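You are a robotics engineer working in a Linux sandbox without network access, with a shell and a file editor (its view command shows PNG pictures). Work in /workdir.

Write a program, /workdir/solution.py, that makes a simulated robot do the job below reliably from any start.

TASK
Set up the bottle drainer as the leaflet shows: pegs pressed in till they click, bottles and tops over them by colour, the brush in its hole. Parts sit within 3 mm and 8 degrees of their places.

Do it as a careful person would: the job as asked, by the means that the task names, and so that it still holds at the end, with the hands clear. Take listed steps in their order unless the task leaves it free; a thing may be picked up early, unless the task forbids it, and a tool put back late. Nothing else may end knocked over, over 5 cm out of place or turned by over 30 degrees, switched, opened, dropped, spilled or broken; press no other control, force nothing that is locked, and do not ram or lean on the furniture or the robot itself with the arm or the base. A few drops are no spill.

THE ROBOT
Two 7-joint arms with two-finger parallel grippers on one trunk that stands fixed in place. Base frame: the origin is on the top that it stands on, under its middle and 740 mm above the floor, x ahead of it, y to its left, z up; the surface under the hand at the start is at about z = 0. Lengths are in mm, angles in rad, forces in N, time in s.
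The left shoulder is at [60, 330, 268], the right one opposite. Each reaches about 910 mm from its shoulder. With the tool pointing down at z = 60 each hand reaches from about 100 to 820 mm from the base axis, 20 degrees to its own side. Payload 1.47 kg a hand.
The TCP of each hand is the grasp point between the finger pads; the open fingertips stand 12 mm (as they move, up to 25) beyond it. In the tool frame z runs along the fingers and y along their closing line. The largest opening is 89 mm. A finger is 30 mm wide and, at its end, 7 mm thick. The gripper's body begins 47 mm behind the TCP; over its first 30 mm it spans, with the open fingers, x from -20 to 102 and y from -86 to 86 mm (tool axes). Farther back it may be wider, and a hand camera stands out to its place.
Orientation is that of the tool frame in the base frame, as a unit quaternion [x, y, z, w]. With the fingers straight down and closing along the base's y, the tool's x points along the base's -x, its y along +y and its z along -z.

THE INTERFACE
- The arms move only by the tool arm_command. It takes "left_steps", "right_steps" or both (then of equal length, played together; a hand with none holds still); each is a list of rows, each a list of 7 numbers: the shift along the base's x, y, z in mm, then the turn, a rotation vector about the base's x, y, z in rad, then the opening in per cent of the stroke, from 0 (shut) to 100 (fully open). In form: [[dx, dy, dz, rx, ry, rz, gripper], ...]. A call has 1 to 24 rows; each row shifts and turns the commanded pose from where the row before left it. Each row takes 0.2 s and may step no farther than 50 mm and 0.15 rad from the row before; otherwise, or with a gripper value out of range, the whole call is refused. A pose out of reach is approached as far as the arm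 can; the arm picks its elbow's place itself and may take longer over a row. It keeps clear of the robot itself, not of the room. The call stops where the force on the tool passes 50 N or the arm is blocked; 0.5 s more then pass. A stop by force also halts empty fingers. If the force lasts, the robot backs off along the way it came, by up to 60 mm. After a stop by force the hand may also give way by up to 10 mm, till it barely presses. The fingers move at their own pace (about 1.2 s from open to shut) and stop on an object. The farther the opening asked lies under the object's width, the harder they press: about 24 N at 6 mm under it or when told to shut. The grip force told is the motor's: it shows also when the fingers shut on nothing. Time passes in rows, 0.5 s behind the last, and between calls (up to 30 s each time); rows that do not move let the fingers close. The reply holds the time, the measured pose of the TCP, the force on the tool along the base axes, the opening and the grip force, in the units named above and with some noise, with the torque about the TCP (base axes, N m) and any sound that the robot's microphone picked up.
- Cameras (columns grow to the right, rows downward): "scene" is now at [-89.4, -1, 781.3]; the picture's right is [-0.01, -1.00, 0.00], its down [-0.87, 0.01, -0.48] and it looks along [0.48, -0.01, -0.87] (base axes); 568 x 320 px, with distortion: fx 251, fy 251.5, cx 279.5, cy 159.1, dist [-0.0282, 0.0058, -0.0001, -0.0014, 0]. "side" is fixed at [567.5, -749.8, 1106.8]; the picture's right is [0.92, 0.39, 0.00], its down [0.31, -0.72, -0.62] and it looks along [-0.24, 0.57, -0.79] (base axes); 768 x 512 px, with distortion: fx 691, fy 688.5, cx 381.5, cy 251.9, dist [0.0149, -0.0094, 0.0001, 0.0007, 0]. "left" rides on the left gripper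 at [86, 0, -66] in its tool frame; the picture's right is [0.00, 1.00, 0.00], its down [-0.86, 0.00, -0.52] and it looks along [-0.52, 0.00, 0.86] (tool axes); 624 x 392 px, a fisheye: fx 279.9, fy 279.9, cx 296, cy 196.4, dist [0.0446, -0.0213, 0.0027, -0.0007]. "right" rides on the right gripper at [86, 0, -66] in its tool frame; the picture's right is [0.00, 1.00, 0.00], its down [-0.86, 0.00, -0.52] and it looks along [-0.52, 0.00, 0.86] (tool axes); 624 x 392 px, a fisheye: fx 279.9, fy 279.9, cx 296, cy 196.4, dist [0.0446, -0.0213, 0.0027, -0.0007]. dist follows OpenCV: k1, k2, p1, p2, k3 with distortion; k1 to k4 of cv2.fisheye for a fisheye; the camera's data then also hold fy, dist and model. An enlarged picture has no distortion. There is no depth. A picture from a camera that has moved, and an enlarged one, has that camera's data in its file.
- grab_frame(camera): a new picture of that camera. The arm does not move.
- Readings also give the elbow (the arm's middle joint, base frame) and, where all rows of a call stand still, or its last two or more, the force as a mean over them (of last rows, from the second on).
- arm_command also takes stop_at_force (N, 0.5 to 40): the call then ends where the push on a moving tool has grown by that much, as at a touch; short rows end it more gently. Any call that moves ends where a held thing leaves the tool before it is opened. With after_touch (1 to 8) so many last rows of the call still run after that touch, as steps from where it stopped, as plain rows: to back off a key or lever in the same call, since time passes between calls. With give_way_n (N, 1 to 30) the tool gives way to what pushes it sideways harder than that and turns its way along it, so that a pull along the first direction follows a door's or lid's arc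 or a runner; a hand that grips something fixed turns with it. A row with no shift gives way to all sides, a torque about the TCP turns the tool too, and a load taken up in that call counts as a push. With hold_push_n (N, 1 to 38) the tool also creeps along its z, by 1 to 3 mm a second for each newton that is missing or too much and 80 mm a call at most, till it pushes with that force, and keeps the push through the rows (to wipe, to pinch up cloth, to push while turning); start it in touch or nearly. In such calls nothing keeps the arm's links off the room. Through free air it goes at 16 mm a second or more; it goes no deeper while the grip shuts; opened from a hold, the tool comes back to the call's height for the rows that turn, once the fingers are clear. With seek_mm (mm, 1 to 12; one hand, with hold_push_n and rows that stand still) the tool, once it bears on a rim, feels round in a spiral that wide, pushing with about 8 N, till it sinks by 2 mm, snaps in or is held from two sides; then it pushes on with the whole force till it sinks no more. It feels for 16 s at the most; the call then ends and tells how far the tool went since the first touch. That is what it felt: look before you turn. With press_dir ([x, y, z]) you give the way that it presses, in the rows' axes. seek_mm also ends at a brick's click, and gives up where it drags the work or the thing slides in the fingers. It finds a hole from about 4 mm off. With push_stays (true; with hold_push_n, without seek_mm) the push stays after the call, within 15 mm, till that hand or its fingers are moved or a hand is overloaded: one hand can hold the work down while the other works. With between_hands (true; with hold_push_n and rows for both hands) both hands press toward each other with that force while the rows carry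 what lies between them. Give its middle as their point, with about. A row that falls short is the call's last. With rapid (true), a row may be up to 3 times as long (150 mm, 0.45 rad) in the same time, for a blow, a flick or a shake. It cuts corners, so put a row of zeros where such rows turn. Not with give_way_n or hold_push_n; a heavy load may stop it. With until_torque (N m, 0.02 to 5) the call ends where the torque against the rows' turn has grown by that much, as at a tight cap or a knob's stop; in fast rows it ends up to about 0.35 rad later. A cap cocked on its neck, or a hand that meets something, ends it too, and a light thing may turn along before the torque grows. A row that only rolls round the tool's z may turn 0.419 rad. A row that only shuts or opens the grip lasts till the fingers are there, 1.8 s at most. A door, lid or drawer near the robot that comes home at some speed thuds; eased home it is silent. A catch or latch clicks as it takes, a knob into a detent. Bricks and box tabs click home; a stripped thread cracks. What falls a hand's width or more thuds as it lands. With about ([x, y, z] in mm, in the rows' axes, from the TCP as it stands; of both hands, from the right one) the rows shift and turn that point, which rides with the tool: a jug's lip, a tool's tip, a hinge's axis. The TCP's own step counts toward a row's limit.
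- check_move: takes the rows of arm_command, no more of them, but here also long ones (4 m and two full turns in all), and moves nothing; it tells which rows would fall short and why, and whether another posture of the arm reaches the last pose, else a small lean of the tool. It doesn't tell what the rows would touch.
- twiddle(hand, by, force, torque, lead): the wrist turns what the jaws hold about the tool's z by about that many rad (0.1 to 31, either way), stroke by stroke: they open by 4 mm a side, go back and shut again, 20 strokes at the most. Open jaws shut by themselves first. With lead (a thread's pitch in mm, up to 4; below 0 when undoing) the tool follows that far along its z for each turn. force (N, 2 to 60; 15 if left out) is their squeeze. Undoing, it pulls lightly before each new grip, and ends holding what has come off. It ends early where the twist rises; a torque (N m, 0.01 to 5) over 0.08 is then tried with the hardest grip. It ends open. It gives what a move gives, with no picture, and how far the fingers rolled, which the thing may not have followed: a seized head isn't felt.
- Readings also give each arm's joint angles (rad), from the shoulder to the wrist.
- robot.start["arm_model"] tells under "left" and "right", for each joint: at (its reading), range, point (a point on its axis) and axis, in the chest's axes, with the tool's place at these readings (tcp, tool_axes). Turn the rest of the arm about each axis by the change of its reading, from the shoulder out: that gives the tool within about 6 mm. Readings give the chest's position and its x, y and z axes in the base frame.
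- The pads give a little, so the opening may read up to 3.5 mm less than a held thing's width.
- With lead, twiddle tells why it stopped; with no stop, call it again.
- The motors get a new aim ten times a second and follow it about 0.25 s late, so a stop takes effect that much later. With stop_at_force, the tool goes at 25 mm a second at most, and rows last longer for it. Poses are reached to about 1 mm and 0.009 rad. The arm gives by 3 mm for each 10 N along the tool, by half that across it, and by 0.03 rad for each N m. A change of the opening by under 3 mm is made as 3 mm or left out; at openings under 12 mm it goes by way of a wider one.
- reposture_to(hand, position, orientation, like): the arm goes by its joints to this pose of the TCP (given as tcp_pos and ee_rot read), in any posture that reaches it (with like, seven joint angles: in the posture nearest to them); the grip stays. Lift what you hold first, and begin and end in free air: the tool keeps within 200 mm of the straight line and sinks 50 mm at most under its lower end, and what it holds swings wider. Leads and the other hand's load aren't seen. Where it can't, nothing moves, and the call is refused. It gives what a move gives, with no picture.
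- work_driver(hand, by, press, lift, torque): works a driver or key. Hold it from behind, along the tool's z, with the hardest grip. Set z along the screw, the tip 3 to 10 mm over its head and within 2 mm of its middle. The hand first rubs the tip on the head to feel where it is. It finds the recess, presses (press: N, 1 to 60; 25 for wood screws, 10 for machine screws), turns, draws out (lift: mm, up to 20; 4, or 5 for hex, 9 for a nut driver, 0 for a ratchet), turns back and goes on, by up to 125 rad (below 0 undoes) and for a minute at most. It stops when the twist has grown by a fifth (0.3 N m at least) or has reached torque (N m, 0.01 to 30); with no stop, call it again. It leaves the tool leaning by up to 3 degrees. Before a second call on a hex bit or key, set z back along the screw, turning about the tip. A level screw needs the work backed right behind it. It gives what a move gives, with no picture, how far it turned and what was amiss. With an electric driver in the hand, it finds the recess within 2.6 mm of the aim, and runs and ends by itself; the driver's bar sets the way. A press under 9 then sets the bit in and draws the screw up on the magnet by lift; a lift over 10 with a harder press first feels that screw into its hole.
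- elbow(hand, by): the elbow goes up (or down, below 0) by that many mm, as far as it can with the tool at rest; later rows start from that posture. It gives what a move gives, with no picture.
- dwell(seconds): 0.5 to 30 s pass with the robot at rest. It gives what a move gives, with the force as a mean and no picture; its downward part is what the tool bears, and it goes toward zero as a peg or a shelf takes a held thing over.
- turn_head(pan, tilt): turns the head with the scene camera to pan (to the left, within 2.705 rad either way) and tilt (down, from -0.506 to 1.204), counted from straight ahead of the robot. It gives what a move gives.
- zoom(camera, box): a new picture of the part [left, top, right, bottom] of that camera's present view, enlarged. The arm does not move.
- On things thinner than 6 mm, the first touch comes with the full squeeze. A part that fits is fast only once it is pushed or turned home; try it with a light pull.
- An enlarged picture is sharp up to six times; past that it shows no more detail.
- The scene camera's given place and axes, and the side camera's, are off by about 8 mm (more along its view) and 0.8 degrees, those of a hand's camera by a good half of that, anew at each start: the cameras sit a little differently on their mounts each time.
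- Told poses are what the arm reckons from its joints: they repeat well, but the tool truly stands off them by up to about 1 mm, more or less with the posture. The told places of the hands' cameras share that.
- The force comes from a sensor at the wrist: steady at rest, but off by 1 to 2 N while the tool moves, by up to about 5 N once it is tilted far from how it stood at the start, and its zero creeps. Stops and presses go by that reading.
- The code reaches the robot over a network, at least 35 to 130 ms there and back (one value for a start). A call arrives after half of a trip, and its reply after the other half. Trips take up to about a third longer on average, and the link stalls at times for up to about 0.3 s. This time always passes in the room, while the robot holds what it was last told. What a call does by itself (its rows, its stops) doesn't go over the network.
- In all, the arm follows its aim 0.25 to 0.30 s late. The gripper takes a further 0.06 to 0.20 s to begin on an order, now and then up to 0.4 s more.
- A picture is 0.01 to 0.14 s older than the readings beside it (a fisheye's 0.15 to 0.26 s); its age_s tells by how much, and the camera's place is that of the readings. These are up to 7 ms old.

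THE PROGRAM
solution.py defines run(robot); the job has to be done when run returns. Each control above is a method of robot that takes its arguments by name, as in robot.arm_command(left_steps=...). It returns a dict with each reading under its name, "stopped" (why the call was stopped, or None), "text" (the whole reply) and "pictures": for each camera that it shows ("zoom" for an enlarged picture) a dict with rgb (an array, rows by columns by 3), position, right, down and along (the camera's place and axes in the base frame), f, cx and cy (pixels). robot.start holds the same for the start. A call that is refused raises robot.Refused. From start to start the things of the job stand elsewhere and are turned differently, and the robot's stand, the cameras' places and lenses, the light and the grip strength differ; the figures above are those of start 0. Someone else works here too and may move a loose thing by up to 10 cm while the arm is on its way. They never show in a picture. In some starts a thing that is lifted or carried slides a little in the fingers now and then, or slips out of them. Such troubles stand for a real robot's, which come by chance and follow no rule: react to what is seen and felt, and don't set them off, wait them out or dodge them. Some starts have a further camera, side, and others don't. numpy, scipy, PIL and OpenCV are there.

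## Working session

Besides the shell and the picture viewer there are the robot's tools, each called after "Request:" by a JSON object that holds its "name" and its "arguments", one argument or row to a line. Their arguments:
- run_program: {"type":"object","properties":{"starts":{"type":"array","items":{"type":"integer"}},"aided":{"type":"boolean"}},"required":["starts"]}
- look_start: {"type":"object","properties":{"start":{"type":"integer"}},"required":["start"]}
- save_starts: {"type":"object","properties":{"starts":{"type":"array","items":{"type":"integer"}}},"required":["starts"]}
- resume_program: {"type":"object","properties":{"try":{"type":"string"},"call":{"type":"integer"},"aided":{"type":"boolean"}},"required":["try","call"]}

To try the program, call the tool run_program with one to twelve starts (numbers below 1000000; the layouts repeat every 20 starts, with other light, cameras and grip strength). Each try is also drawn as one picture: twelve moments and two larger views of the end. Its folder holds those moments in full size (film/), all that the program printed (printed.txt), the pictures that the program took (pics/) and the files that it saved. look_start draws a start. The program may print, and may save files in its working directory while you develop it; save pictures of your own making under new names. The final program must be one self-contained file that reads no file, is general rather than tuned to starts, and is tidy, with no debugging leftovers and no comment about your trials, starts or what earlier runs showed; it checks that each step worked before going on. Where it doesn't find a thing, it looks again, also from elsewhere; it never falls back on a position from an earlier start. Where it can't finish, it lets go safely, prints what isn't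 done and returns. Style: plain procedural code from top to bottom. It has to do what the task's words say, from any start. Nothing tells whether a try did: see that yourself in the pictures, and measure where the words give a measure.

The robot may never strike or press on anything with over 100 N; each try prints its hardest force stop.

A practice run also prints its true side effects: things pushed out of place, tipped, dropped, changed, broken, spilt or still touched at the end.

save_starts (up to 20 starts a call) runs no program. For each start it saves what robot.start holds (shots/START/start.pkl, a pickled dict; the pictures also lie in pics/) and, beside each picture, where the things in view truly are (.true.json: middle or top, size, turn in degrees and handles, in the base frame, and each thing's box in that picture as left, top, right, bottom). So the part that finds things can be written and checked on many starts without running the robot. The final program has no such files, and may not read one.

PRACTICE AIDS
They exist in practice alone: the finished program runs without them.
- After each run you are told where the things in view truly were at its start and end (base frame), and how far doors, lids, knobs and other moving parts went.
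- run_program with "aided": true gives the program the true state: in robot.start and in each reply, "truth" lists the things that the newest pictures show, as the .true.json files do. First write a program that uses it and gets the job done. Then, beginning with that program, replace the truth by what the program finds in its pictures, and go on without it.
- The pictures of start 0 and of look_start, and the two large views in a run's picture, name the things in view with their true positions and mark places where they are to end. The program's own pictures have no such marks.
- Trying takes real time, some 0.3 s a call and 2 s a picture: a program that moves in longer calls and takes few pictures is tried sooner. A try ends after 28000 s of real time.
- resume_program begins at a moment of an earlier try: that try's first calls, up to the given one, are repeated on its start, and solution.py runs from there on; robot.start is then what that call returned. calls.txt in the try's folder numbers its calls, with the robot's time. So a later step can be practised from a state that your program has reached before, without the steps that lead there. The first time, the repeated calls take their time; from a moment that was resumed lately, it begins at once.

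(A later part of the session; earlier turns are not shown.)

```bash
cd /workdir && cat src/a_head.py src/b_camera.py src/c_motion.py
```

```text
"""Set up the bottle drainer: long pegs, short pegs, bottles, tops and the brush, in that order.

Lengths are in mm, angles in rad, forces in N.  Every thing is a dict with its kind, foot and axis.
A part is a solid of revolution: its foot is the middle of the end that belongs downward and its axis
runs from there to the other end.  A plate (base, tray, leaflet) has a level axis, its own x.
"""
import functools
import itertools

import cv2
import numpy as np
from scipy.optimize import least_squares
from scipy.spatial.transform import Rotation

UP = np.array([0.0, 0.0, 1.0])
HANDS = ("left", "right")
SIDE = {"left": 1, "right": -1}
STROKE = 89.0

# Plates in their own axes: the corners of the upper face, and holes as (x, y, z, radius).
# The base's x runs to the brush's end and its y from the FRONT row to the back row.
BASE_TOP, TRAY_FLOOR = 27.0, 4.0
CORNERS = {"base": [(-150, -75, 27), (150, -75, 27), (150, 75, 27), (-150, 75, 27)],
           "tray": [(-100, -140, 12), (100, -140, 12), (100, 140, 12), (-100, 140, 12)],
           "leaflet": [(-210, 0, 0), (210, 0, 0), (210, 137, 270), (-210, 137, 270)]}
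HOLES = {"base": [(x, y, 27, 5.2) for y in (36, -40) for x in (-110, -30, 50)] + [(120, 0, 27, 7.4)],
         "tray": [(x, y, 17, 5.5) for y in (10, -80) for x in (-55, 0, 55)] + [(0, 95, 26, 7.4)],
         "leaflet": []}
CORNERS = {kind: np.array(corners, float) for kind, corners in CORNERS.items()}
HOLES = {kind: np.array(holes, float).reshape(-1, 4) for kind, holes in HOLES.items()}

# The parts' profiles as (height over the foot, radius).
TENON = [(0, 0), (0, 3.8), (1.3, 5), (13.7, 5), (13.7, 6.9)]
PROFILES = {
    "long peg": TENON + [(92, 6.9), (94.7, 6.6), (97, 5), (98.5, 2.7), (99, 0)],
    "short peg": TENON + [(33, 6.9), (35.7, 6.6), (38, 5), (39.5, 2.7), (40, 0)],
    "bottle": [(0, 0), (0, 17.7), (13.6, 17.5), (26.4, 25.4), (100.7, 25.2), (104.4, 24), (106, 20.7), (106, 0)],
    "top": [(0, 0), (0, 21.7), (17, 21.9), (17, 15.5), (21, 15.8), (25, 15), (30.4, 12.5), (34.2, 8.1), (38, 5.7),
            (42, 5.2), (46.3, 5.7), (50, 4.2), (51.2, 0)],
    "brush": [(0, 0), (0, 6.8), (83, 6.8), (96, 4), (97, 15), (150, 15), (150, 0)]}
PROFILES = {kind: np.array(profile, float) for kind, profile in PROFILES.items()}
RING, BRISTLES = 17.5, 95.0                                 # where a top's ring ends and the brush's head begins
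SUNK = {"long peg": 14, "short peg": 14, "brush": 21}       # how much of a standing part its hole hides

# Colours as the logarithms of red over green and green over blue, counted from those of the base's wood.
HUES = [("green", -0.42, 0.0), ("green", -0.26, -0.03), ("pink", 0.12, -0.3), ("pink", 0.0, -0.36),
        ("pink", 0.05, -0.22), ("blue", -0.3, -0.46), ("blue", -0.45, -0.6), ("yellow", 0.05, 0.58),
        ("peg", 0.06, 0.08), ("peg", 0.12, 0.18), ("teat", -0.02, 0.18), ("", -0.21, -0.38), ("", -0.14, -0.24),
        ("", -0.07, -0.13), ("", 0.0, -0.02), ("", -0.85, -0.35), ("", 0.42, 0.2)]

# The leaflet's steps as (kind, colour, hole of the base, height of the part's foot over the table).
ROW_COLOURS = ("pink", "green", "blue")
SLOTS = ([("long peg", "peg", hole, 13.0) for hole in range(3)]
         + [("short peg", "peg", hole, 13.0) for hole in range(3, 6)]
         + [("bottle", colour, hole, BASE_TOP) for hole, colour in enumerate(ROW_COLOURS)]
         + [("top", colour, hole, BASE_TOP) for hole, colour in enumerate(ROW_COLOURS, 3)]
         + [("brush", "yellow", 6, 7.0)])

# A hand camera's place and its right, down and along axes (columns), in the tool's frame.
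MOUNT_PLACE = np.array([86.4, 0.0, -66.2])
MOUNT_AXES = np.array([[0, -0.856, -0.517], [1, 0, 0], [0, -0.517, 0.856]])

JOB = {}    # the robot, its newest readings and what has been found out about the scene
ARMS = {hand: {} for hand in HANDS}


class Trouble(Exception):
    """A step did not go as planned."""


# ---------------------------------------------------------------- geometry

def norm(v):
    return np.linalg.norm(v, axis=-1)


def unit(v):
    return v / np.maximum(norm(v), 1e-9)[..., None]


def turn(vector):
    return cv2.Rodrigues(np.asarray(vector, float))[0]


def turn_between(start, end):
    return Rotation.from_matrix(end @ start.T).as_rotvec()


def turn_onto(start, end):
    """The smallest turn that brings one unit vector onto another."""
    normal = np.cross(start, end)
    return turn(unit(normal) * np.arctan2(norm(normal), start @ end))


def heading(angle):
    return np.array([np.cos(angle), np.sin(angle), 0.0])


def azimuth(vector):
    return np.arctan2(vector[1], vector[0])


def tool_axes(yaw, tilt=0.0):
    """The tool pointing down with its camera on the side of yaw, and the fingers tipped that way by tilt."""
    return turn([0, 0, yaw]) @ turn([0, -tilt, 0]) @ np.diag([1.0, -1.0, -1.0])


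def box_corners(middle, half):
    return np.asarray(middle, float) + np.array(list(itertools.product((-1, 1), repeat=3))) * half


def level_grid(middle, half, step, z):
    offsets = np.arange(-half, half + step / 2, step)
    x, y = np.meshgrid(middle[0] + offsets, middle[1] + offsets)
    return np.stack([x, y, np.full_like(x, z)], -1)


# ---------------------------------------------------------------- shapes

def plate_axes(plate):
    return np.column_stack([plate["axis"], np.cross(UP, plate["axis"]), UP])


def on_plate(plate, local):
    return plate["foot"] + np.asarray(local, float)[..., :3] @ plate_axes(plate).T


def over_plate(plate, points):
    local = (points - plate["foot"]) @ plate_axes(plate)
    return np.all(abs(local[..., :2]) < CORNERS[plate["kind"]][2, :2], axis=-1)


def floor_height(points):
    """The height of what a thing at these places rests on."""
    height = np.zeros(np.shape(points)[:-1])
    for kind, level in (("tray", TRAY_FLOOR), ("base", BASE_TOP)):
        if kind in JOB:
            height = np.where(over_plate(JOB[kind], points), level, height)
    return height


def length(kind):
    return PROFILES[kind][-1, 0] if kind in PROFILES else 0.0


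def radius_at(kind, height):
    return np.interp(height, *PROFILES[kind].T, left=-1, right=-1)


def middle_of(thing):
    return thing["foot"] + thing["axis"] * length(thing["kind"]) / 2


def stands(part):
    return part["axis"][2] > 0.8


def beads(part, step=6.0):
    """Points along a part's axis, and its radius at each."""
    heights = np.linspace(1.5, length(part["kind"]) - 1.5, int(length(part["kind"]) / step) + 2)
    return part["foot"] + heights[:, None] * part["axis"], radius_at(part["kind"], heights)


def lowest(part):
    centres, radii = beads(part, 2)
    return min(centres[:, 2] - radii * norm(part["axis"][:2])) - 1.5 * abs(part["axis"][2])


def bounds(part, margin):
    """Corners of boxes that hold a part."""
    centres, radii = beads(part, 30)
    return np.vstack([box_corners(centre, radius + margin) for centre, radius in zip(centres, radii)])


def carried(thing, shift, axes):
    """A thing that is given in a frame, told in the axes in which that frame is given."""
    return dict(thing, foot=shift + axes @ thing["foot"], axis=axes @ thing["axis"])


def seen_from(thing, shift, axes):
    return carried(thing, -axes.T @ shift, axes.T)


def seated(slot):
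    """The part of a slot as it is to sit on the base."""
    kind, colour, hole, level = SLOTS[slot]
    return dict(kind=kind, colour=colour, foot=on_plate(JOB["base"], [*HOLES["base"][hole, :2], level]), axis=UP)


def parts_about():
    """All parts that are known to be on the table, a tray or the base."""
    return JOB["loose"] + [seated(slot) for slot in JOB["filled"]]


def fingertip(width):
    """How far the fingertips stand beyond the TCP."""
    return 25.2 - 13 * ((width - 18) / 71) ** 2


def gripper_boxes(width):
    """Boxes (low and high corner, in the tool's frame): six for the fingers, then the rest of the hand."""
    tip, inner = fingertip(width), width / 2
    half = np.array([[(-15, inner, tip - 15), (15, inner + 7, tip)],
                     [(-9, inner + 7, tip - 15), (9, inner + 13, tip - 9)],
                     [(-15, inner, tip - 40), (15, inner + 13, tip - 15)],
                     [(-12, inner, -47), (12, inner + 30, tip - 36)],
                     [(-12, inner, -85), (12, 56 + 0.38 * width, tip - 55)]])
    body = [[(-24, -52, -80), (24, 52, -47)], [(-39, -52, -160), (39, 52, -80)], [(-59, -17, -125), (-33, 17, -78)],
            [(73, -17, -102), (112, 17, -61)], [(37, -17, -132), (92, 17, -85)], [(-44, -44, -330), (44, 44, -160)]]
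    return np.concatenate([np.sort(np.stack([half, half * [1, -1, 1]], 1).reshape(-1, 2, 3), axis=1), body])


def gripper_gap(points, width):
    """How far points, given in the tool's frame, lie from the gripper."""
    low, high = gripper_boxes(width).transpose(1, 0, 2)
    return norm(np.maximum(np.maximum(low - points[..., None, :], points[..., None, :] - high), 0)).min(-1)


# ---------------------------------------------------------------- pictures

def project(pic, points):
    local = (np.asarray(points, float) - pic["position"]) @ pic["axes"]
    x, y, z = local[..., 0], local[..., 1], local[..., 2]
    k = pic.get("dist")
    if pic.get("model") == "fisheye":
        radius = np.hypot(x, y) + 1e-9
        t = np.arctan2(radius, z)
        scale = t * (1 + k[0] * t ** 2 + k[1] * t ** 4 + k[2] * t ** 6 + k[3] * t ** 8) / radius
    else:
        scale = 1 / np.maximum(z, 1.0)
        if k is not None:
            r2 = np.minimum((x * x + y * y) * scale ** 2, 4.0)
            scale = scale * (1 + k[0] * r2 + k[1] * r2 ** 2)
    return np.stack([pic["f"] * x * scale + pic["cx"], pic.get("fy", pic["f"]) * y * scale + pic["cy"]], -1)


def rays(pic, pixels):
    """The lines of sight of an enlarged picture's pixels."""
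    flat = (np.asarray(pixels, float) - [pic["cx"], pic["cy"]]) / pic["f"]
    return np.concatenate([flat, np.ones_like(flat[..., :1])], -1) @ pic["axes"].T


def at_height(pic, pixels, z):
    sight = rays(pic, pixels)
    return pic["position"] + sight * ((z - pic["position"][2]) / np.minimum(sight[..., 2:], -1e-3))


def in_view(pic, points, margin=2):
    pixels = project(pic, points)
    size = np.array(pic["rgb"].shape[1::-1])
    return np.all((pixels >= margin) & (pixels < size - 1 - margin), axis=-1)


def sample(pic, image, points):
    """What an image that belongs to a picture shows at a two-dimensional array of places."""
    pixels = project(pic, points).astype(np.float32)
    return cv2.remap(image, pixels[..., 0], pixels[..., 1], cv2.INTER_LINEAR, borderMode=cv2.BORDER_REPLICATE)


def mounted(pic, fix):
    """The picture with its hand camera's place corrected by a shift and a small turn on the mount."""
    tcp, axes = pic["tool"]
    return dict(pic, position=tcp + axes @ (MOUNT_PLACE + fix[:3]), axes=axes @ turn(fix[3:6]) @ MOUNT_AXES)


def prepared(camera, raw):
    pic = dict(raw, camera=camera, position=np.array(raw["position"], float),
               axes=np.column_stack([raw["right"], raw["down"], raw["along"]]))
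    if camera in HANDS:
        pic["tool"] = tool_pose(camera)[0], Rotation.from_matrix(pic["axes"] @ MOUNT_AXES.T).as_matrix()
        pic = mounted(dict(pic, width=opening(camera), held=ARMS[camera]["held"]), ARMS[camera]["fix"])
    return pic


def whole_view(camera):
    """A camera's present geometry; a hand camera's follows from the pose of its tool."""
    if camera in HANDS:
        return mounted(dict(JOB["lenses"][camera], tool=tool_pose(camera)), ARMS[camera]["fix"])
    return JOB["lenses"][camera]


def photo(camera, points, pad=4):
    """An enlarged picture that holds the given points as far as the camera sees them."""
    if camera in HANDS:
        come_to_rest(camera)
    view = whole_view(camera)
    size = np.array(view["rgb"].shape[1::-1])
    pixels = project(view, np.reshape(points, (-1, 3)))
    low = np.clip(pixels.min(0) - pad, 0, size - 50)
    high = np.clip(pixels.max(0) + pad, low + 40, size)
    reply = order("zoom", camera=camera, box=[int(v) for v in (*low, *high)])
    return prepared(camera, reply["pictures"]["zoom"])


# ---------------------------------------------------------------- the arms

def other(hand):
    return HANDS[hand == "left"]


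def tool_pose(hand):
    reading = JOB["reading"]
    return np.array(reading[hand + "_tcp_pos"], float), Rotation.from_quat(reading[hand + "_ee_rot"]).as_matrix()


def joints(hand):
    return np.array(JOB["reading"][hand + "_joint angles"], float)


def opening(hand):
    return float(JOB["reading"][hand + "_width"])


def force(hand):
    return np.array(JOB["reading"][hand + "_force"], float)


def load(hand):
    """The force on a tool beyond what it bore in free air."""
    return force(hand) - ARMS[hand]["zero"]


def forward(hand, q):
    """The tool's pose and each joint's place and axis at the joint angles q."""
    model = ARMS[hand]["model"]
    spin, shift = np.eye(3), JOB["chest"]
    places, axes = [], []
    for point, axis, angle in zip(model["point"], unit(model["axis"]), q - model["at"]):
        places.append(spin @ point + shift)
        axes.append(spin @ axis)
        step = turn(axis * angle)
        shift = shift + spin @ (point - step @ point)
        spin = spin @ step
    return spin @ model["tcp"] + shift, spin @ model["tool_axes"].T, np.array(places), np.array(axes)


def inverse(hand, tcp, axes, q):
    """Joint angles near q that put the tool at a pose, or None."""
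    low, high = ARMS[hand]["model"]["range"].T
    for _ in range(40):
        at, now, places, hinges = forward(hand, q)
        error = np.r_[tcp - at, 200 * turn_between(now, axes)]
        if norm(error) < 0.5:
            return q
        jacobian = np.c_[np.cross(hinges, at - places), 200 * hinges].T
        for _ in range(2):
            step = jacobian.T @ np.linalg.solve(jacobian @ jacobian.T + 50 * np.eye(6), error)
            jacobian = jacobian * ((q + step > low + 0.1) & (q + step < high - 0.1) | (abs(step) > 0.5))
        q = np.clip(q + step * min(1, 0.4 / (abs(step).max() + 1e-9)), low + 0.1, high - 0.1)
    return None


def shoulder(hand):
    return ARMS[hand]["model"]["point"][0] + JOB["chest"]


def bearing(hand, point):
    """The direction in which a point lies from an arm's shoulder."""
    return azimuth(point - shoulder(hand))


def posture(hand, tcp, axes, swing=0.0):
    """Joint angles for a pose with the elbow up, and swung out of the arm's plane by about swing."""
    q = np.array([-SIDE[hand] * bearing(hand, tcp - 200 * axes[:, 2]) - swing, -0.3, swing, 2.2, 0, 1.2, 0])
    _, now, _, hinges = forward(hand, q)
    q[6] = np.arctan2(np.cross(now[:, 0], axes[:, 0]) @ hinges[6], now[:, 0] @ axes[:, 0])
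    return inverse(hand, tcp, axes, q)


def order(tool, **arguments):
    """Use one of the robot's controls."""
    try:
        return getattr(JOB["robot"], tool)(**arguments)
    except JOB["robot"].Refused as refusal:
        raise Trouble(f"{tool} was refused: {refusal}") from None


def take_reply(hand, reply):
    """Keep a reply's readings and sounds, and notice when a held part has left the fingers."""
    JOB["reading"], held = reply, ARMS[hand]["held"]
    JOB["clicked"] |= "snap" in str(reply.get("heard"))
    if held and opening(hand) < held["width"] - 5:
        ARMS[hand]["held"] = None
        JOB["hints"].insert(0, tool_pose(hand)[0])
        raise Trouble(f"the {held['kind']} slipped out of the fingers")


def command(hand, rows, **options):
    """Play rows on one arm; tell whether all were played."""
    for first in range(0, len(rows), 24):
        chunk = np.array(rows[first:first + 24], float)
        reply = order("arm_command", **{hand + "_steps": chunk.tolist()}, **options)
        ARMS[hand].update(grip=chunk[-1, 6], still=not (chunk[-2:, :6].any() or reply["stopped"]))
        take_reply(hand, reply)
        if reply["stopped"]:
            take_reply(hand, order("dwell", seconds=0.5))
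            return False
    return True


def step_by(hand, shift, twist=np.zeros(3)):
    return command(hand, [[*shift, *twist, ARMS[hand]["grip"]]])


def rest_rows(hand, count):
    return [[0] * 6 + [ARMS[hand]["grip"]]] * count


def come_to_rest(hand):
    if not ARMS[hand]["still"]:
        command(hand, rest_rows(hand, 2))


def rows_through(hand, poses, step, spin=0.14):
    """Rows from where the tool is through a list of poses; a pose that is repeated makes a pause."""
    tcp, axes = tool_pose(hand)
    rows = []
    for goal, goal_axes in poses:
        shift, twist = goal - tcp, turn_between(axes, goal_axes)
        count = int(np.ceil(max(norm(shift) / step, norm(twist) / spin, 1e-6)))
        rows += [[*(shift / count), *(twist / count), ARMS[hand]["grip"]]] * count
        tcp, axes = goal, goal_axes
    return rows


def move(hand, tcp, axes=None, step=25.0, **options):
    """Go straight to a pose; tell whether the tool got near it unhindered."""
    axes = tool_pose(hand)[1] if axes is None else axes
    return command(hand, rows_through(hand, [(tcp, axes)], step), **options) and norm(tool_pose(hand)[0] - tcp) < 15


def set_opening(hand, width):
    grip = float(np.clip(100 * width / STROKE, 0, 100))
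    if grip != ARMS[hand]["grip"]:
        command(hand, [[0] * 6 + [grip]])


def verdict(hand, poses):
    """What the robot says about reaching these poses one after the other."""
    rows = np.array(rows_through(hand, poses, np.inf, np.inf), float).tolist()
    return order("check_move", **{hand + "_steps": rows})["text"]


def in_reach(hand, poses):
    return "would fall short" not in verdict(hand, poses)


def reposture(hand, tcp, axes, q):
    ARMS[hand]["still"] = False
    take_reply(hand, order("reposture_to", hand=hand, position=tcp.tolist(), like=q.tolist(),
                           orientation=Rotation.from_matrix(axes).as_quat().tolist()))


def wake(robot):
    start = robot.start
    JOB.clear()
    JOB.update(robot=robot, reading=start, chest=np.array(start["chest position"], float), loose=[], filled=[],
               hints=[], barred=[], wood={}, clicked=False)
    for hand, arm in ARMS.items():
        arm.clear()
        arm.update(model={key: np.array(value, float) for key, value in start["arm_model"][hand].items()},
                   grip=100.0, still=True, zero=force(hand), fix=np.zeros(6), held=None, parked=False)
    JOB["lenses"] = {camera: prepared(camera, start["pictures"][camera]) for camera in HANDS + ("scene",)}
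```

```bash
cd /workdir && cat src/d_fit.py src/e_find.py
```

```text
# ---------------------------------------------------------------- fitting outlines to edges

def tones(pic):
    """Brightness, red over green and green over blue, all as logarithms."""
    if "tones" not in pic:
        smooth = cv2.GaussianBlur(pic["rgb"].astype(np.float32), (0, 0), 1.0)
        pic["tones"] = np.log(smooth + 8) @ np.array([[0.3, 1, 0], [0.5, -1, 1], [0.2, 0, -1]], np.float32)
    return pic["tones"]


def edge_map(pic, blur=0):
    """Edges as vectors at twice the angle of their normal; a clear edge has a length of about one."""
    if ("edges", blur) not in pic:
        image = tones(pic) * np.array([1, 3, 2], np.float32)
        image[..., 1:] = cv2.GaussianBlur(image[..., 1:], (0, 0), 0.8)
        gx, gy = cv2.Scharr(image, -1, 1, 0) / 32, cv2.Scharr(image, -1, 0, 1) / 32
        field = np.dstack([(gx * gx - gy * gy).sum(2), 2 * (gx * gy).sum(2)])
        field = cv2.GaussianBlur(field, (0, 0), 0.6)
        strength = norm(field)
        floor = 4 * np.median(strength) + 5e-5
        field /= (cv2.dilate(strength, np.ones((7, 7), np.uint8)) + floor)[..., None]
        if blur:
            field = cv2.GaussianBlur(field, (0, 0), blur) * np.hypot(1, blur / 1.2)
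        pic["edges", blur] = field.astype(np.float32)
    return pic["edges", blur]


def edge_response(pic, points, across, places, blur=0):
    """How well edges that face along `across` at points are met at each point's row of places."""
    normal = unit(project(pic, points + across) - project(pic, points))
    doubled = np.c_[normal[:, 0] ** 2 - normal[:, 1] ** 2, 2 * normal[:, 0] * normal[:, 1]]
    return np.einsum("ijk,ik->ij", sample(pic, edge_map(pic, blur), places), doubled)


def part_outline(part, eye):
    """Points of a part's silhouette as seen from eye, and the silhouette's direction at each."""
    kind, foot, axis = part["kind"], part["foot"], part["axis"]
    profile = PROFILES[kind]
    rise = (eye - foot) @ axis
    front = unit(eye - foot - rise * axis + 1e-6)
    side, distance = np.cross(axis, front), (eye - foot) @ front
    run = np.diff(profile, axis=0)
    limits = (run[:, 0] * profile[1:, 1] - run[:, 1] * (profile[1:, 0] - rise)) / (run[:, 0] * distance + 1e-6)
    rows = []
    for start, step, limit, onward in zip(profile, run, limits, [*limits[1:], limits[-1]]):
        count = round(np.hypot(*step) / 2.5)
        if abs(limit) < 1:
            rows += [(*(start + step * (i + 0.5) / count), way * np.arccos(limit), *step, 0)
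                     for i in range(count) for way in (-1, 1)]
        low, high = np.sort(np.arccos(np.clip([limit, onward], -1, 1)))
        count = round((high - low) * (start + step)[1] / 2)
        rows += [(*(start + step), way * (low + (high - low) * (i + 0.5) / count), 0, 0, 1)
                 for i in range(count) for way in (-1, 1)]
    height, radius, angle, climb, widen, circle = np.array(rows).T[..., None]
    outward = np.cos(angle) * front + np.sin(angle) * side
    points = foot + height * axis + radius * outward
    ahead = points[:, None] + unit(eye - points)[:, None] * np.geomspace(1.5, 60, 14)[:, None] - foot
    level = ahead @ axis
    keep = np.all(norm(ahead - level[..., None] * axis) > radius_at(kind, level) - 0.4, axis=1)
    if stands(part) and not part.get("lifted"):
        keep &= height[:, 0] > SUNK.get(kind, -1)
    if kind == "brush":
        keep &= height[:, 0] < BRISTLES
    return points[keep], (climb * axis + widen * outward + circle * np.cross(axis, outward))[keep]


def plate_outline(plate):
    """Points of a plate's edges and holes, and the outline's direction at each."""
    corners, points, directions = CORNERS[plate["kind"]], [], []
    for start, end in zip(corners, np.roll(corners, -1, 0)):
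        shares = np.linspace(0.08, 0.92, int(norm(end - start) / 8))
        points += [start + share * (end - start) for share in shares]
        directions += [unit(end - start)] * len(shares)
    for hole, angle in itertools.product(HOLES[plate["kind"]], np.arange(16) * np.pi / 8):
        points.append(hole[:3] + hole[3] * heading(angle))
        directions.append(heading(angle + np.pi / 2))
    return on_plate(plate, points), np.array(directions) @ plate_axes(plate).T


def unhidden(pic, points, thing):
    """Which points of a thing a picture shows past the fingers and the other parts."""
    keep, sight = in_view(pic, points), unit(pic["position"] - points)
    others = parts_about()
    if "tool" in pic:
        tcp, axes = pic["tool"]
        local, back = (points - tcp) @ axes, sight @ axes
        travel = np.maximum((np.array([-13, 0, 13]) - local[:, :1]) / np.maximum(back[:, :1], 0.01), 0)
        keep &= gripper_gap(local[:, None] + travel[..., None] * back[:, None], pic["width"]).min(1) > 1
        if pic["held"] and not thing.get("lifted"):
            others = others + [carried(pic["held"], tcp, axes)]
    for part in others:
        if part["kind"] == thing["kind"] and norm(middle_of(part) - middle_of(thing)) < 12:
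            continue
        centres, radii = beads(part)
        offsets = centres - points[:, None]
        along = np.einsum("ijk,ik->ij", offsets, sight)
        keep &= np.all((along < 0) | (norm(offsets) ** 2 - along ** 2 > (radii + 1) ** 2), axis=1)
    return keep


def visible_outline(pic, thing):
    """The points of an outline that a picture shows, with the unit vectors across the outline."""
    points, directions = part_outline(thing, pic["position"]) if thing["kind"] in PROFILES else plate_outline(thing)
    keep = unhidden(pic, points, thing)
    return points[keep], unit(np.cross(points - pic["position"], directions))[keep]


def moved(thing, twist, pivot):
    spin = turn(twist[3:])
    return dict(thing, foot=pivot + spin @ (thing["foot"] - pivot) + twist[:3], axis=spin @ thing["axis"])


def settle(pics, thing, freedom, reach=6.0):
    """Fit a thing's outline to the edges in pictures.

    The rows of freedom are the twists that it may make, each as large as is plausible.
    The result's score is the share of its outline that lies on edges, in the worst picture.
    """
    pivot, amounts, fitted = middle_of(thing), np.zeros(len(freedom)), thing
    for spread in np.r_[np.geomspace(reach / 2, 0.4, 7), 0.4, 0.4]:
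        matrix, pull, scores = np.eye(len(freedom)), -amounts, []
        for pic in pics:
            points, across = visible_outline(pic, fitted)
            if len(points) < 8:
                scores.append(0.0)
                continue
            pixel = norm(points - pic["position"]).mean() / pic["f"]
            width = max(spread, 0.9 * pixel)
            offsets = np.linspace(-2.5, 2.5, 21 + 2 * int(width / pixel)) * width
            found = edge_response(pic, points, across, points[:, None] + offsets[:, None] * across[:, None])
            weights = np.maximum(found, 0) ** 3 * np.exp(-0.5 * (offsets / width) ** 2)
            gap = weights @ offsets / (weights.sum(1) + 1e-9)
            trust = weights.max(1) / (weights.max(1) + 0.05) / (4 * width ** 2)
            slope = np.c_[across, np.cross(points - pivot - (amounts @ freedom)[:3], across)] @ freedom.T
            matrix, pull = matrix + slope.T @ (slope * trust[:, None]), pull + slope.T @ (trust * gap) * 1.3
            scores.append(np.clip(found[:, abs(offsets) < 1.6 * width].max(1), 0, 0.7).mean() / 0.7)
        amounts = amounts + np.linalg.solve(matrix, pull)
        fitted = moved(thing, amounts @ freedom, pivot)
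    return dict(fitted, score=min(scores))


# ---------------------------------------------------------------- finding things in pictures

PLATE_FREEDOM = np.diag([8, 8, 0, 0, 0, 0.05])


def note_wood(pic, base):
    """Take the base's colour in a picture as that camera's reference."""
    local = level_grid([0, 0], 55, 5, BASE_TOP) * [2.4, 1, 1]
    shown = in_view(pic, on_plate(base, local))
    JOB["wood"][pic["camera"]] = np.median(sample(pic, tones(pic), on_plate(base, local))[shown], axis=0)[1:]


def hue_mask(pic, *names):
    if "hues" not in pic:
        chroma = cv2.GaussianBlur(tones(pic)[..., 1:], (0, 0), 1.0) - JOB["wood"][pic["camera"]]
        pic["hues"] = np.argmin([cv2.magnitude(chroma[..., 0] - a, chroma[..., 1] - b) for _, a, b in HUES], axis=0)
    return np.array([hue[0] in names for hue in HUES], np.float32)[pic["hues"]]


def colour_share(pic, part):
    """How much of the inside of a part's outline has the part's colours."""
    points, across = visible_outline(pic, part)
    if len(points) < 8:
        return 0.0
    heights = (points - part["foot"]) @ part["axis"]
    core = part["foot"] + np.clip(heights, 3, length(part["kind"]) - 3)[:, None] * part["axis"]
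    inward = 4.5 * across * np.sign(((core - points) * across).sum(1, keepdims=True))
    names = ("peg", "teat") if part["colour"] == "peg" else (part["colour"],)
    inside, outside = sample(pic, hue_mask(pic, *names), np.stack([points + inward, points - inward]))
    if part["kind"] != "top":
        return np.mean(inside - 0.6 * outside)
    teat = sample(pic, hue_mask(pic, "teat", "peg"), core[None])[0]
    return min(shares.mean() for shares in (inside[heights < RING], teat[heights > RING]) if len(shares))


def freedom_of(part, height):
    """The ways in which a part that is at rest may be off; height is the doubt about its level."""
    if stands(part):
        return np.diag([6, 6, height, 0.004, 0.004, 0])
    pitch = 0.15 if part["kind"] in ("top", "brush") else 0.02
    return np.vstack([np.diag([6, 6, height, 0, 0, 0.3]), np.r_[0, 0, 0, pitch * np.cross(UP, part["axis"])]])


def fit_part(pics, part, doubt):
    """A resting part's pose refined in pictures; its score is zero where its colours or its level are wrong."""
    part = settle(pics, part, freedom_of(part, doubt))
    if part["score"] < 0.45 or np.mean([colour_share(pic, part) for pic in pics]) < 0.35:
        return dict(part, score=0.0)
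    floor = floor_height(middle_of(part))
    drop = min((lowest(part) - level for level in (floor, max(floor, TRAY_FLOOR))), key=abs)
    if abs(drop) > 6:
        return dict(part, score=0.0)
    sight = unit(middle_of(part) - pics[0]["position"])
    ways = [dict(part, foot=part["foot"] - drop * sight / sight[2])]
    if not stands(part) and part["kind"] not in ("top", "brush"):
        ways.append(dict(part, foot=2 * middle_of(ways[0]) - ways[0]["foot"], axis=-part["axis"]))
    return max((settle(pics, way, freedom_of(way, 0.2), 4) for way in ways), key=lambda way: way["score"])


def scan(pic, thing, shifts, blur):
    """How well a thing's outline lies on edges when it is shifted by each of the shifts."""
    points, directions = part_outline(thing, pic["position"]) if thing["kind"] in PROFILES else plate_outline(thing)
    if len(points) < 8:
        return np.zeros(len(shifts))
    some = np.linspace(0, len(points) - 1, min(len(points), 48)).astype(int)
    points, across = points[some], unit(np.cross(points - pic["position"], directions))[some]
    return edge_response(pic, points, across, points[:, None] + shifts, blur).mean(0)


def resting_poses(kind, lying):
    """How a part may rest: its axis, the height of its coloured spot over the floor and over its foot."""
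    spot = {"top": 12, "brush": 45}.get(kind, 0.6 * length(kind))
    if not lying:
        return [(UP, spot, spot)]
    pitch, level = {"top": (-0.15, 21), "brush": (0.085, 10.6)}.get(kind, (0, PROFILES[kind][:, 1].max()))
    angles = np.linspace(0, 2 * np.pi, int(0.6 * length(kind)), endpoint=False)
    return [(unit(heading(angle) + pitch * UP), level, spot) for angle in angles]


def guesses(pic, kind, colour, middle, half, lying):
    """The likeliest poses of a part around a place."""
    poses, step, tile = resting_poses(kind, lying), 3 if kind in ("bottle", "top") else 2, 100 if lying else 36
    grid = level_grid(middle, half, step, poses[0][1] + 2)
    grid[..., 2] += floor_height(grid)
    mask = sample(pic, hue_mask(pic, colour), grid) * in_view(pic, grid)
    size, least = {"bottle": (11, 0.55), "top": (15, 0.25)}.get(kind, (4, 0.5))
    places = grid[cv2.blur(mask, (size, size)) > least]
    blur = round(0.6 * step * pic["f"] / norm(pic["position"] - middle), 1)
    tiles, found = np.unique(places[:, :2] // tile, axis=0, return_inverse=True)[1].ravel(), []
    for index in np.unique(tiles):
        group = places[tiles == index]
        for axis, _, spot in poses:
            part = dict(kind=kind, colour=colour, foot=group.mean(0) - spot * axis, axis=axis)
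            scores = scan(pic, part, group - group.mean(0), blur)
            found += [(scores[i], dict(part, foot=group[i] - spot * axis)) for i in np.argsort(-scores)[:12]]
    best = []
    for score, part in sorted(found, key=lambda pair: -pair[0])[:400]:
        if score > 0.2 and len(best) < 8 and all(
                norm(part["foot"] - seen["foot"]) + norm(middle_of(part) - middle_of(seen)) > 20 for seen in best):
            best.append(part)
    return best


def overlap(part, other):
    """Whether two parts would take up the same room; bottles and tops are hollow and go over pegs."""
    if part["kind"] in ("bottle", "top") and other["colour"] == "peg" and "score" not in other:
        return False
    (centres, radii), (other_centres, other_radii) = beads(part), beads(other)
    return np.any(norm(centres[:, None] - other_centres) < 0.6 * (radii[:, None] + other_radii))


def missing_sorts():
    """The (kind, colour) of each part that has not been found, the tall ones first."""
    sorts = [slot[:2] for slot in SLOTS]
    for part in parts_about() + [arm["held"] for arm in ARMS.values() if arm["held"]]:
        sorts.remove((part["kind"], part["colour"]))
    return sorted(sorts, key=lambda sort: -length(sort[0]))


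def find_parts(pics, middle, half):
    """Add to the loose parts those missing ones that two pictures agree on."""
    for kind, colour in dict.fromkeys(missing_sorts()):
        found = [fit_part(pics, guess, 3) for pic, lying in itertools.product(pics, (False, True))
                 for guess in guesses(pic, kind, colour, middle, half, lying)]
        for part in sorted(found, key=lambda part: -part["score"]):
            shown = [unhidden(pic, beads(part)[0], part).mean() for pic in pics]
            if (part["score"] > 0.6 and (kind, colour) in missing_sorts() and min(shown) > 0.3
                    and not any(overlap(part, known) for known in parts_about())):
                JOB["loose"].append(part)


def find_plate(pic, kind, middle, half):
    """The best match for the base or the peg tray around a place, by its edges and its open holes."""
    yaws = azimuth(JOB[kind]["axis"]) + np.radians(range(-60, 61, 2)) if kind in JOB else np.radians(range(0, 360, 2))
    step, holes = 2.0, HOLES[kind]
    grid = level_grid(middle, half + 180, step, holes[0, 2])
    shown = cv2.erode(in_view(pic, grid).astype(np.float32), np.ones((9, 9), np.uint8))
    flat = {"rgb": cv2.resize(sample(pic, pic["rgb"], level_grid(middle, half + 180, step / 2, holes[0, 2])),
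                              grid.shape[:2], interpolation=cv2.INTER_AREA)}
    dark = np.clip(4 * (cv2.GaussianBlur(tones(flat)[..., 0], (0, 0), 3) - tones(flat)[..., 0]), -1, 1)
    field = np.dstack([edge_map(flat, 0.8), dark]) * shown[..., None]
    found = []
    for yaw in yaws:
        plate = dict(kind=kind, foot=np.zeros(3), axis=heading(yaw))
        points, directions = (values[:-16 * len(holes)] for values in plate_outline(plate))
        pattern = np.zeros((181, 181, 3), np.float32)
        x, y = np.round(points[:, :2].T / step + 90).astype(int)
        pattern[y, x, :2] = -np.c_[directions[:, 0] ** 2 - directions[:, 1] ** 2, 2 * directions[:, :2].prod(1)]
        x, y = np.round(on_plate(plate, holes)[:, :2].T / step + 90).astype(int)
        pattern[y, x, 2] = 14
        _, score, _, (x, y) = cv2.minMaxLoc(cv2.matchTemplate(field, pattern, cv2.TM_CCORR))
        found.append((score, dict(plate, foot=grid[y + 90, x + 90] * [1, 1, 0])))
    best = [plate for _, plate in sorted(found, key=lambda pair: -pair[0])[:6]]
    return max((settle([pic], plate, PLATE_FREEDOM) for plate in best), key=lambda plate: plate["score"])


def find_leaflet(pic):
    """The leaflet, which stands ahead of the robot and faces it."""
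    shifts = level_grid([0, 0], 420, 4, 0)[:, 55:-55].reshape(-1, 3)
    found = []
    for yaw in np.radians(np.arange(-105, -74, 3)):
        leaflet = dict(kind="leaflet", foot=np.array([520.0, 0, 0]), axis=heading(yaw))
        scores = scan(pic, leaflet, shifts, 1.0)
        found.append(settle([pic], dict(leaflet, foot=leaflet["foot"] + shifts[scores.argmax()]), PLATE_FREEDOM, 10))
    return max(found, key=lambda leaflet: leaflet["score"])
```

```bash
cd /workdir && cat src/f_plan.py
```

```text
# ---------------------------------------------------------------- room to move in

MAP_ORIGIN, MAP_SIZE = np.array([-400, -1100]), (2200, 1400)
HOVER = 125.0                                                       # how low a hand or its load stays between jobs
MARGINS = {1.0: 3.0, 2.5: 1.5, 5.0: 0.7, 10.0: 0.25, 20.0: 0.0}     # room beside the hand, and what it costs


def corner():
    """The table stands in a corner of the room: how far ahead and to the right the hands may go."""
    return JOB["leaflet"]["foot"] + [190, -770, 0] if "leaflet" in JOB else np.array([650.0, -650, 0])


def off_walls(points, tcp, axes):
    """The place nearest to tcp at which the tool's points are clear of the walls."""
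    beyond = points @ axes.T + tcp - corner()
    return tcp - [max(beyond[:, 0].max(), 0), min(beyond[:, 1].min(), 0), 0]


def height_map(margin, without=None, fixtures=True):
    """The height of what stands at each millimetre of the table, every thing widened by margin."""
    shapes = []
    if fixtures:
        shapes += [(400, [shoulder(hand)], 66) for hand in HANDS] + [(800, [np.zeros(3)], 45)]
        shapes += [(800, [corner(), corner() + wall], 30) for wall in ([-1200, 0, 0], [0, 2200, 0])]
    for part in parts_about():
        if part is not without:
            shapes += [(centre[2] + radius * norm(part["axis"][:2]) + 3 * abs(part["axis"][2]) + margin / 2,
                        [centre], radius)
                       for centre, radius in zip(*beads(part, 4))]
    if "base" in JOB:
        shapes.append((BASE_TOP, on_plate(JOB["base"], CORNERS["base"]), 0))
    if "tray" in JOB:
        rim = on_plate(JOB["tray"], CORNERS["tray"] * [0.98, 0.986, 1])
        shapes += [(TRAY_FLOOR, rim, 0)] + [(12, side, 2) for side in zip(rim, np.roll(rim, 1, 0))]
        shapes += [(hole[2], [on_plate(JOB["tray"], hole)], hole[3] + 6) for hole in HOLES["tray"]]
    if "leaflet" in JOB:
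        corners = on_plate(JOB["leaflet"], CORNERS["leaflet"])
        for share in np.linspace(0, 1, 20):
            line = corners[:2] + share * (corners[:1:-1] - corners[:2])
            shapes.append((line[0, 2] + 10, [*line, *(corners[2:] + [60, 0, 0])], 12))
    heights = np.zeros(MAP_SIZE, np.float32)
    for height, corners, radius in sorted(shapes, key=lambda shape: shape[0]):
        around = np.array([heading(angle) for angle in np.arange(24) * np.pi / 12]) * (radius + margin - 0.4)
        outline = ((np.array(corners)[:, None] + around)[..., :2] - MAP_ORIGIN).reshape(-1, 2)
        cv2.fillConvexPoly(heights, cv2.convexHull(np.round(8 * outline).astype(np.int32)), float(height), shift=3)
    return heights


def height_maps(without=None):
    return {margin: height_map(margin, without) for margin in MARGINS}


@functools.lru_cache
def gripper_points(width):
    """Points all over the gripper, in the tool's frame; those on the fingers lie closest together."""
    points = []
    for index, (low, high) in enumerate(gripper_boxes(width)):
        counts = np.ceil((high - low) / (2.5 if index < 6 else 11)).astype(int) + 1
        grid = np.stack(np.meshgrid(*map(np.linspace, low, high, counts)), -1).reshape(-1, 3)
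        points.append(grid[np.any((grid == low) | (grid == high), axis=1)])
    return np.vstack(points)


def load_points(hand):
    """Points on a gripper and on what it holds, in the tool's frame."""
    held = ARMS[hand]["held"]
    return np.vstack([gripper_points(round(opening(hand)))] + ([bounds(held, 0)] if held else []))


def map_at(image, places):
    cells = np.clip(np.round(places[..., :2] - MAP_ORIGIN).astype(int), 0, np.array(MAP_SIZE[::-1]) - 1)
    return image[cells[..., 1], cells[..., 0]]


def depth_in(heights, points, tcp, axes):
    """How far the tool has to rise from a pose for its points to be clear of a height map."""
    places = points @ axes.T + tcp
    return (map_at(heights, places) - places[:, 2]).max()


def cramp(maps, points, tcp, axes):
    """The cost of a pose for want of room."""
    cost = np.inf
    for margin, heights in maps.items():
        if depth_in(heights, points, tcp, axes) > 0.4:
            break
        cost = MARGINS[margin]
    return cost


def hover_over(points, tcp, axes, level):
    """The place straight above tcp at which the lowest of the tool's points is at level."""
    return np.array([*tcp[:2], max(level - (points @ axes[2]).min(), tcp[2])])


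# ---------------------------------------------------------------- getting about

PARKED = np.array([-0.14, -1.02, -0.47, 2.23, -0.41, 1.86, -2.42])      # with the elbow behind the shoulder
SHARES = np.linspace(0, 1, 13)


def any_posture(hand, tcp, axes, rise=0.0):
    """Joint angles, at rise above a pose, from which the arm gets down to it; or None."""
    if norm(tcp - 270 * axes[:, 2] - shoulder(hand)) > 720:
        return None
    for swing in (0, 0.7, -0.7, 1.4, -1.4):
        q = posture(hand, tcp, axes, swing)
        q = None if q is None else inverse(hand, tcp + rise * UP, axes, q)
        if q is not None and np.all(forward(hand, q)[2][3, 1:] > [corner()[1] + 50, 300]):
            return q
    return None


def swing_to(hand, q):
    """The poses that the tool passes as the joints go evenly to q."""
    return [forward(hand, joints(hand) + share * (q - joints(hand)))[:2] for share in SHARES]


def way_to(hand, tcp, axes, q):
    """Poses from the present one to a goal: straight if it is near, else as the joints would swing."""
    start, start_axes = tool_pose(hand)
    near = norm((tcp - start)[:2]) < 220 and abs(q - joints(hand))[[4, 6]].max() < 1.5
    swung = [(start, start_axes)] * len(SHARES) if near else swing_to(hand, q)
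    ends = [(start - swung[0][0], turn_between(swung[0][1], start_axes)),
            (tcp - swung[-1][0], turn_between(swung[-1][1], axes))]
    return [(place + (1 - share) * ends[0][0] + share * ends[1][0],
             turn((1 - share) * ends[0][1] + share * ends[1][1]) @ spin) for share, (place, spin) in zip(SHARES, swung)]


def travel(hand, tcp, axes, q, below=None):
    """Go up, across and down to a pose, in a posture from which the place below it can be reached."""
    park(other(hand))
    start, points, heights = tool_pose(hand)[0], load_points(hand), height_map(25, fixtures=False)
    way = [(off_walls(points, place, spin), spin) for place, spin in way_to(hand, tcp, axes, q)]
    if not ARMS[hand]["held"] and norm((tcp - start)[:2]) > 100:
        heights = np.maximum(heights, length("brush") + TRAY_FLOOR)
    level = max(start[2], tcp[2], *(place[2] + depth_in(heights, points, place, spin) + 20 for place, spin in way))
    way = [(np.array([*place[:2], level]), spin) for place, spin in way]
    poses, onward = way[:1] + way + way[-1:] + [(tcp, axes)], [] if below is None else [(below, axes)]
    if level < 460 and in_reach(hand, poses + onward):
        ARMS[hand]["parked"] = False
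        rows = rows_through(hand, poses, 30 if ARMS[hand]["held"] else 45) + rest_rows(hand, 2)
        if not command(hand, rows) or norm(tool_pose(hand)[0] - tcp) > 20:
            raise Trouble(f"the {hand} arm was stopped on its way")
        return
    if "no clear posture" in verdict(hand, [(tcp, axes)] + onward):
        raise Trouble(f"the {hand} arm does not reach there")
    high = np.array([*tcp[:2], max(tcp[2], 230 + norm(points[points[:, 2] > 0]).max())])
    move(hand, np.array([*start[:2], max(high[2], start[2])]))
    raised = inverse(hand, high, axes, q)
    q = q if raised is None else raised
    if any(norm(off_walls(points, *pose) - pose[0]) > 10 for pose in swing_to(hand, q)):
        raise Trouble(f"the {hand} arm has no room to swing round")
    ARMS[hand]["parked"] = False
    reposture(hand, high, axes, q)
    if not (in_reach(hand, [(tcp, axes)] + onward) and move(hand, tcp, axes)):
        raise Trouble(f"the {hand} arm cannot get down there")


def park(hand):
    """Fold an arm back to its own side, out of the other's way and of the scene camera's view."""
    if not ARMS[hand]["parked"]:
        x, y, z = tool_pose(hand)[0]
        move(hand, np.array([x, y, max(z, 320)]), step=45)
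        if x > 420:
            move(hand, np.array([400, y, max(z, 320)]), step=45)
        reposture(hand, np.array([150.0, SIDE[hand] * 540, 380]), tool_axes(-SIDE[hand] * 1.9), PARKED)
        ARMS[hand]["parked"] = True


# ---------------------------------------------------------------- choosing grasps

YAWS = np.arange(24) * np.pi / 12
HOLD_LOW = {"long peg": 45, "short peg": 17.5, "bottle": 66, "top": 5, "brush": 108}    # fingertips over the foot
HOLD_LYING = {"long peg": range(50, 92, 8), "short peg": np.arange(22, 37, 1.5), "bottle": range(60, 100, 10),
              "top": range(9, 22, 3), "brush": range(120, 146, 8)}                      # their low corner from it


def end_on(held):
    """Whether a part is held by its two ends."""
    return abs(held["axis"][1]) > 0.5


def finger_corners(width):
    return np.array([[-15, 0, fingertip(width)], [15, 0, fingertip(width)]])


def pinch(held):
    """The opening at which the pads meet a part that lies between them, and the length along which they do."""
    if end_on(held):
        return length(held["kind"]), 8.0
    heights = np.arange(0, length(held["kind"]), 0.5)
    line, radii = held["foot"] + heights[:, None] * held["axis"], radius_at(held["kind"], heights)
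    radii = radii[(abs(line[:, 0]) < 15) & (abs(line[:, 2] - fingertip(2 * radii) + 20) < 20)]
    return (2 * radii.max(), 0.5 * np.sum(radii > radii.max() - 0.3)) if len(radii) else (0.0, 0.0)


def standing_holds(kind):
    """Ways to have a standing part between the fingers, as (cost, the part in the tool's frame)."""
    width = 2 * PROFILES[kind][:, 1].max()
    for tilt in (0, 0.25, -0.25, 0.5, -0.5, 0.75, 1.0):
        axis, pad = tool_axes(0, tilt)[2], np.array([-9 * np.clip(2 * tilt, -1, 1), 0, fingertip(width) - 6])
        height = HOLD_LOW[kind] + ((pad - finger_corners(width)) @ axis).max()
        yield 1.5 * abs(tilt), dict(kind=kind, foot=pad - height * axis, axis=axis)


def lying_holds(kind, upright):
    """The same for a lying part; with upright, only those with which it can be stood up."""
    axis, level, spot = resting_poses(kind, True)[0]
    part, width = dict(kind=kind, foot=level * UP - spot * axis, axis=axis), 2 * PROFILES[kind][:, 1].max()
    if upright:
        ways = itertools.product((-0.66, -0.52, -0.4, 0.7, 0.84, 0.98, 1.12), (np.pi,), HOLD_LYING[kind])
    else:
        ways = itertools.product((1e-6, 0.35, -0.35, 0.7, -0.7), (0, np.pi), length(kind) * np.linspace(-0.6, 1.6, 45))
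    for tilt, yaw, along in ways:
        axes, place = tool_axes(yaw + np.pi * (tilt < 0), tilt), part["foot"] + along * axis
        place[2] = max(0.8, place[2] - 12)
        tcp = place - axes @ [-15 * np.sign(tilt), 0, fingertip(width)]
        yield 0.7 * abs(tilt) * (not upright), dict(seen_from(part, tcp, axes), up=axes[2])
    if kind == "short peg" and not upright:
        ways = [(0, aside) for aside in range(-12, 13, 3)] + [(0.4, -12), (0.7, -13), (-0.4, 12), (-0.7, 13)]
        for (tilt, aside), yaw in itertools.product(ways, (np.pi / 2, -np.pi / 2)):
            axes = tool_axes(yaw, tilt)
            corners = finger_corners(length(kind)) @ axes.T
            tcp = middle_of(part) - axes @ [aside, 0, fingertip(length(kind)) - 6]
            tcp[2] = 0.8 - corners[:, 2].min()
            yield 1 + abs(tilt) + 0.06 * abs(aside), dict(seen_from(part, tcp, axes), up=axes[2])


@functools.lru_cache
def grasps(kind, standing, upright):
    """The sound ways to take a part, as (cost, the part in the tool's frame with the opening to use), best first."""
    found = []
    for cost, held in standing_holds(kind) if standing else lying_holds(kind, upright):
        (span, touch), (centres, radii) = pinch(held), beads(held, 1.5)
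        if touch >= (7 if upright else 4) and (end_on(held) or min(gripper_gap(centres, span + 1) - radii) > -0.1):
            for gap, price in ((5, 0),) if standing else ((4.5, 0), (2.5, 0.3), (1.5, 1.2)):
                found.append((cost + price + 0.15 * max(11 - touch, 0), dict(held, span=span, open=span + 2 * gap)))
    return sorted(found, key=lambda grasp: grasp[0])


def frame(first, second):
    third = unit(np.cross(first, second))
    return np.column_stack([first, np.cross(third, first), third])


def line_up(held, goal, axes):
    """The tool's pose that puts a held part at a goal, turned as little as may be from axes."""
    axes = turn_onto(axes @ held["axis"], goal["axis"]) @ axes
    return goal["foot"] - axes @ held["foot"], axes


def placings(held, goal):
    """Poses of the tool at which a held part is at a goal, or as near above it as the fingers allow."""
    if stands(goal):
        own = frame(held["axis"], np.array([0.0, 1.0, 0.0])).T
        options = [frame(goal["axis"], heading(yaw)) @ own for yaw in YAWS]
    else:
        options = [frame(goal["axis"], UP) @ frame(held["axis"], held["up"]).T]
    tip = (finger_corners(held["span"]) @ options[0][2]).min() - (options[0] @ held["foot"])[2] + goal["foot"][2]
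    short = floor_height(middle_of(goal)) + 0.6 - tip
    if short > (7.5 if goal["colour"] == "peg" and stands(goal) else 2):
        return []
    return [(goal["foot"] - axes @ held["foot"] + max(short, 0) * UP, axes) for axes in options]


def easiest(hand, poses, maps, points, level, most=np.inf):
    """The roomiest and least twisted of some poses that the arm reaches, as (cost, tcp, axes, hover, joints)."""
    rated = []
    for tcp, axes in poses if most > 0 else []:
        cost = cramp(maps, points, tcp, axes)
        if cost < most:
            twist = np.arccos(np.clip(np.cross(UP, axes[:, 1]) @ heading(bearing(hand, tcp)), -1, 1))
            own, others = (norm((tcp - 270 * axes[:, 2] - shoulder(arm))[:2]) for arm in (hand, other(hand)))
            strain = (own / 250 - 1.55) ** 4 + max(230 - others, 0) / 15
            bother = 0.2 * (np.sum(tool_pose(hand)[1] * axes) < 2.98) + 0.15 * ARMS[hand]["parked"]
            rated.append((cost + 0.06 * twist ** 2 + strain + bother, tcp, axes))
    for cost, tcp, axes in sorted(rated, key=lambda option: option[0]):
        if cost < most and not any(hand == arm and norm(tcp - place) + 30 * norm(axes - spin).sum() < radius
                                   for arm, place, spin, radius in JOB["barred"]):
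            hover = hover_over(points, tcp, axes, level)
            q = any_posture(hand, tcp, axes, hover[2] - tcp[2])
            if q is not None:
                return cost, tcp, axes, hover, q
    return None


def best_plan(part, goal, maps):
    """The easiest way to bring a part to a goal with one hand, or None."""
    level, best = max(HOVER, beads(part)[0][:, 2].max() + 30), dict(cost=np.inf)
    for (cost, held), hand in itertools.product(grasps(part["kind"], stands(part), stands(goal)), HANDS):
        points = gripper_points(round(held["open"]))
        pick = easiest(hand, placings(held, part), maps, points, level, best["cost"] - cost)
        place = pick and easiest(hand, placings(held, goal), maps, points, HOVER, best["cost"] - cost - pick[0])
        if place:
            best = dict(cost=cost + pick[0] + place[0], hand=hand, held=held, pick=pick[1:], place=place[1:])
    return best if "hand" in best else None


def touch_plan(poses, maps):
    """The easiest of some poses for shut fingertips, as (hand, tcp, axes, hover, joints), or None."""
    options = [(easiest(hand, poses, maps, gripper_points(0), HOVER + 20, 4), hand) for hand in HANDS]
    options = sorted((pose[0], hand, pose[1:]) for pose, hand in options if pose)
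    return (options[0][1], *options[0][2]) if options else None


def ways_out(part):
    """Shifts that bring a lying part out of a tight spot, those that end with the most room first."""
    floor, (centres, radii) = floor_height(middle_of(part)), beads(part, 3)
    distance = cv2.distanceTransform((height_map(0.4, part) < floor + 2).astype(np.uint8), cv2.DIST_L2, 0)
    found = []
    for angle in YAWS:
        shifts = np.arange(0, 25, 2)[:, None] * heading(angle)
        room = (map_at(distance, centres + shifts[:, None]) - radii).min(1)
        free = np.cumprod((room > min(room[0], 0) - 1.2) & (floor_height(middle_of(part) + shifts) == floor)) > 0
        found += [(gap + 0.15 * norm(shift), shift) for gap, shift in zip(room[free][3:], shifts[free][3:])]
    return [shift for _, shift in sorted(found, key=lambda way: -way[0])]


def stations(part):
    """Clear places at which a part could be put down for another grasp."""
    spots = [middle_of(part) + 60 * heading(angle) for angle in YAWS[::6]] + [middle_of(part)]
    if part["colour"] == "peg" and "tray" in JOB:
        spots = list(on_plate(JOB["tray"], [(55, 60, 0), (-55, 60, 0), (28, -35, 0), (-28, -35, 0)])) + spots
    if stands(part) and part["kind"] in SUNK:
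        return
    heights, poses = height_map(8, part), resting_poses(part["kind"], not stands(part))
    for spot, (axis, level, height) in itertools.product(spots, poses[::max(len(poses) // 12, 1)]):
        floor = floor_height(spot)
        station = dict(part, foot=np.array([*spot[:2], floor + level]) - height * axis, axis=axis)
        corners = bounds(station, 0) * [1, 1, 0]
        if depth_in(heights, corners, floor * UP, np.eye(3)) < 0.5 and np.all(floor_height(corners) == floor):
            yield station


def relay_plan(part, goal, maps):
    """The easiest way to put a part down at a station from which it can be brought to its goal, or None."""
    best = None
    for index, station in enumerate(stations(part) if best_plan(part, part, maps) else []):
        if best and best["onward"] < 1.5 + index / 12:
            break
        onward = best_plan(station, goal, maps)
        plan = onward and (not best or onward["cost"] < best["onward"]) and best_plan(part, station, maps)
        if plan:
            best = dict(plan, onward=onward["cost"], station=station)
    return best
```

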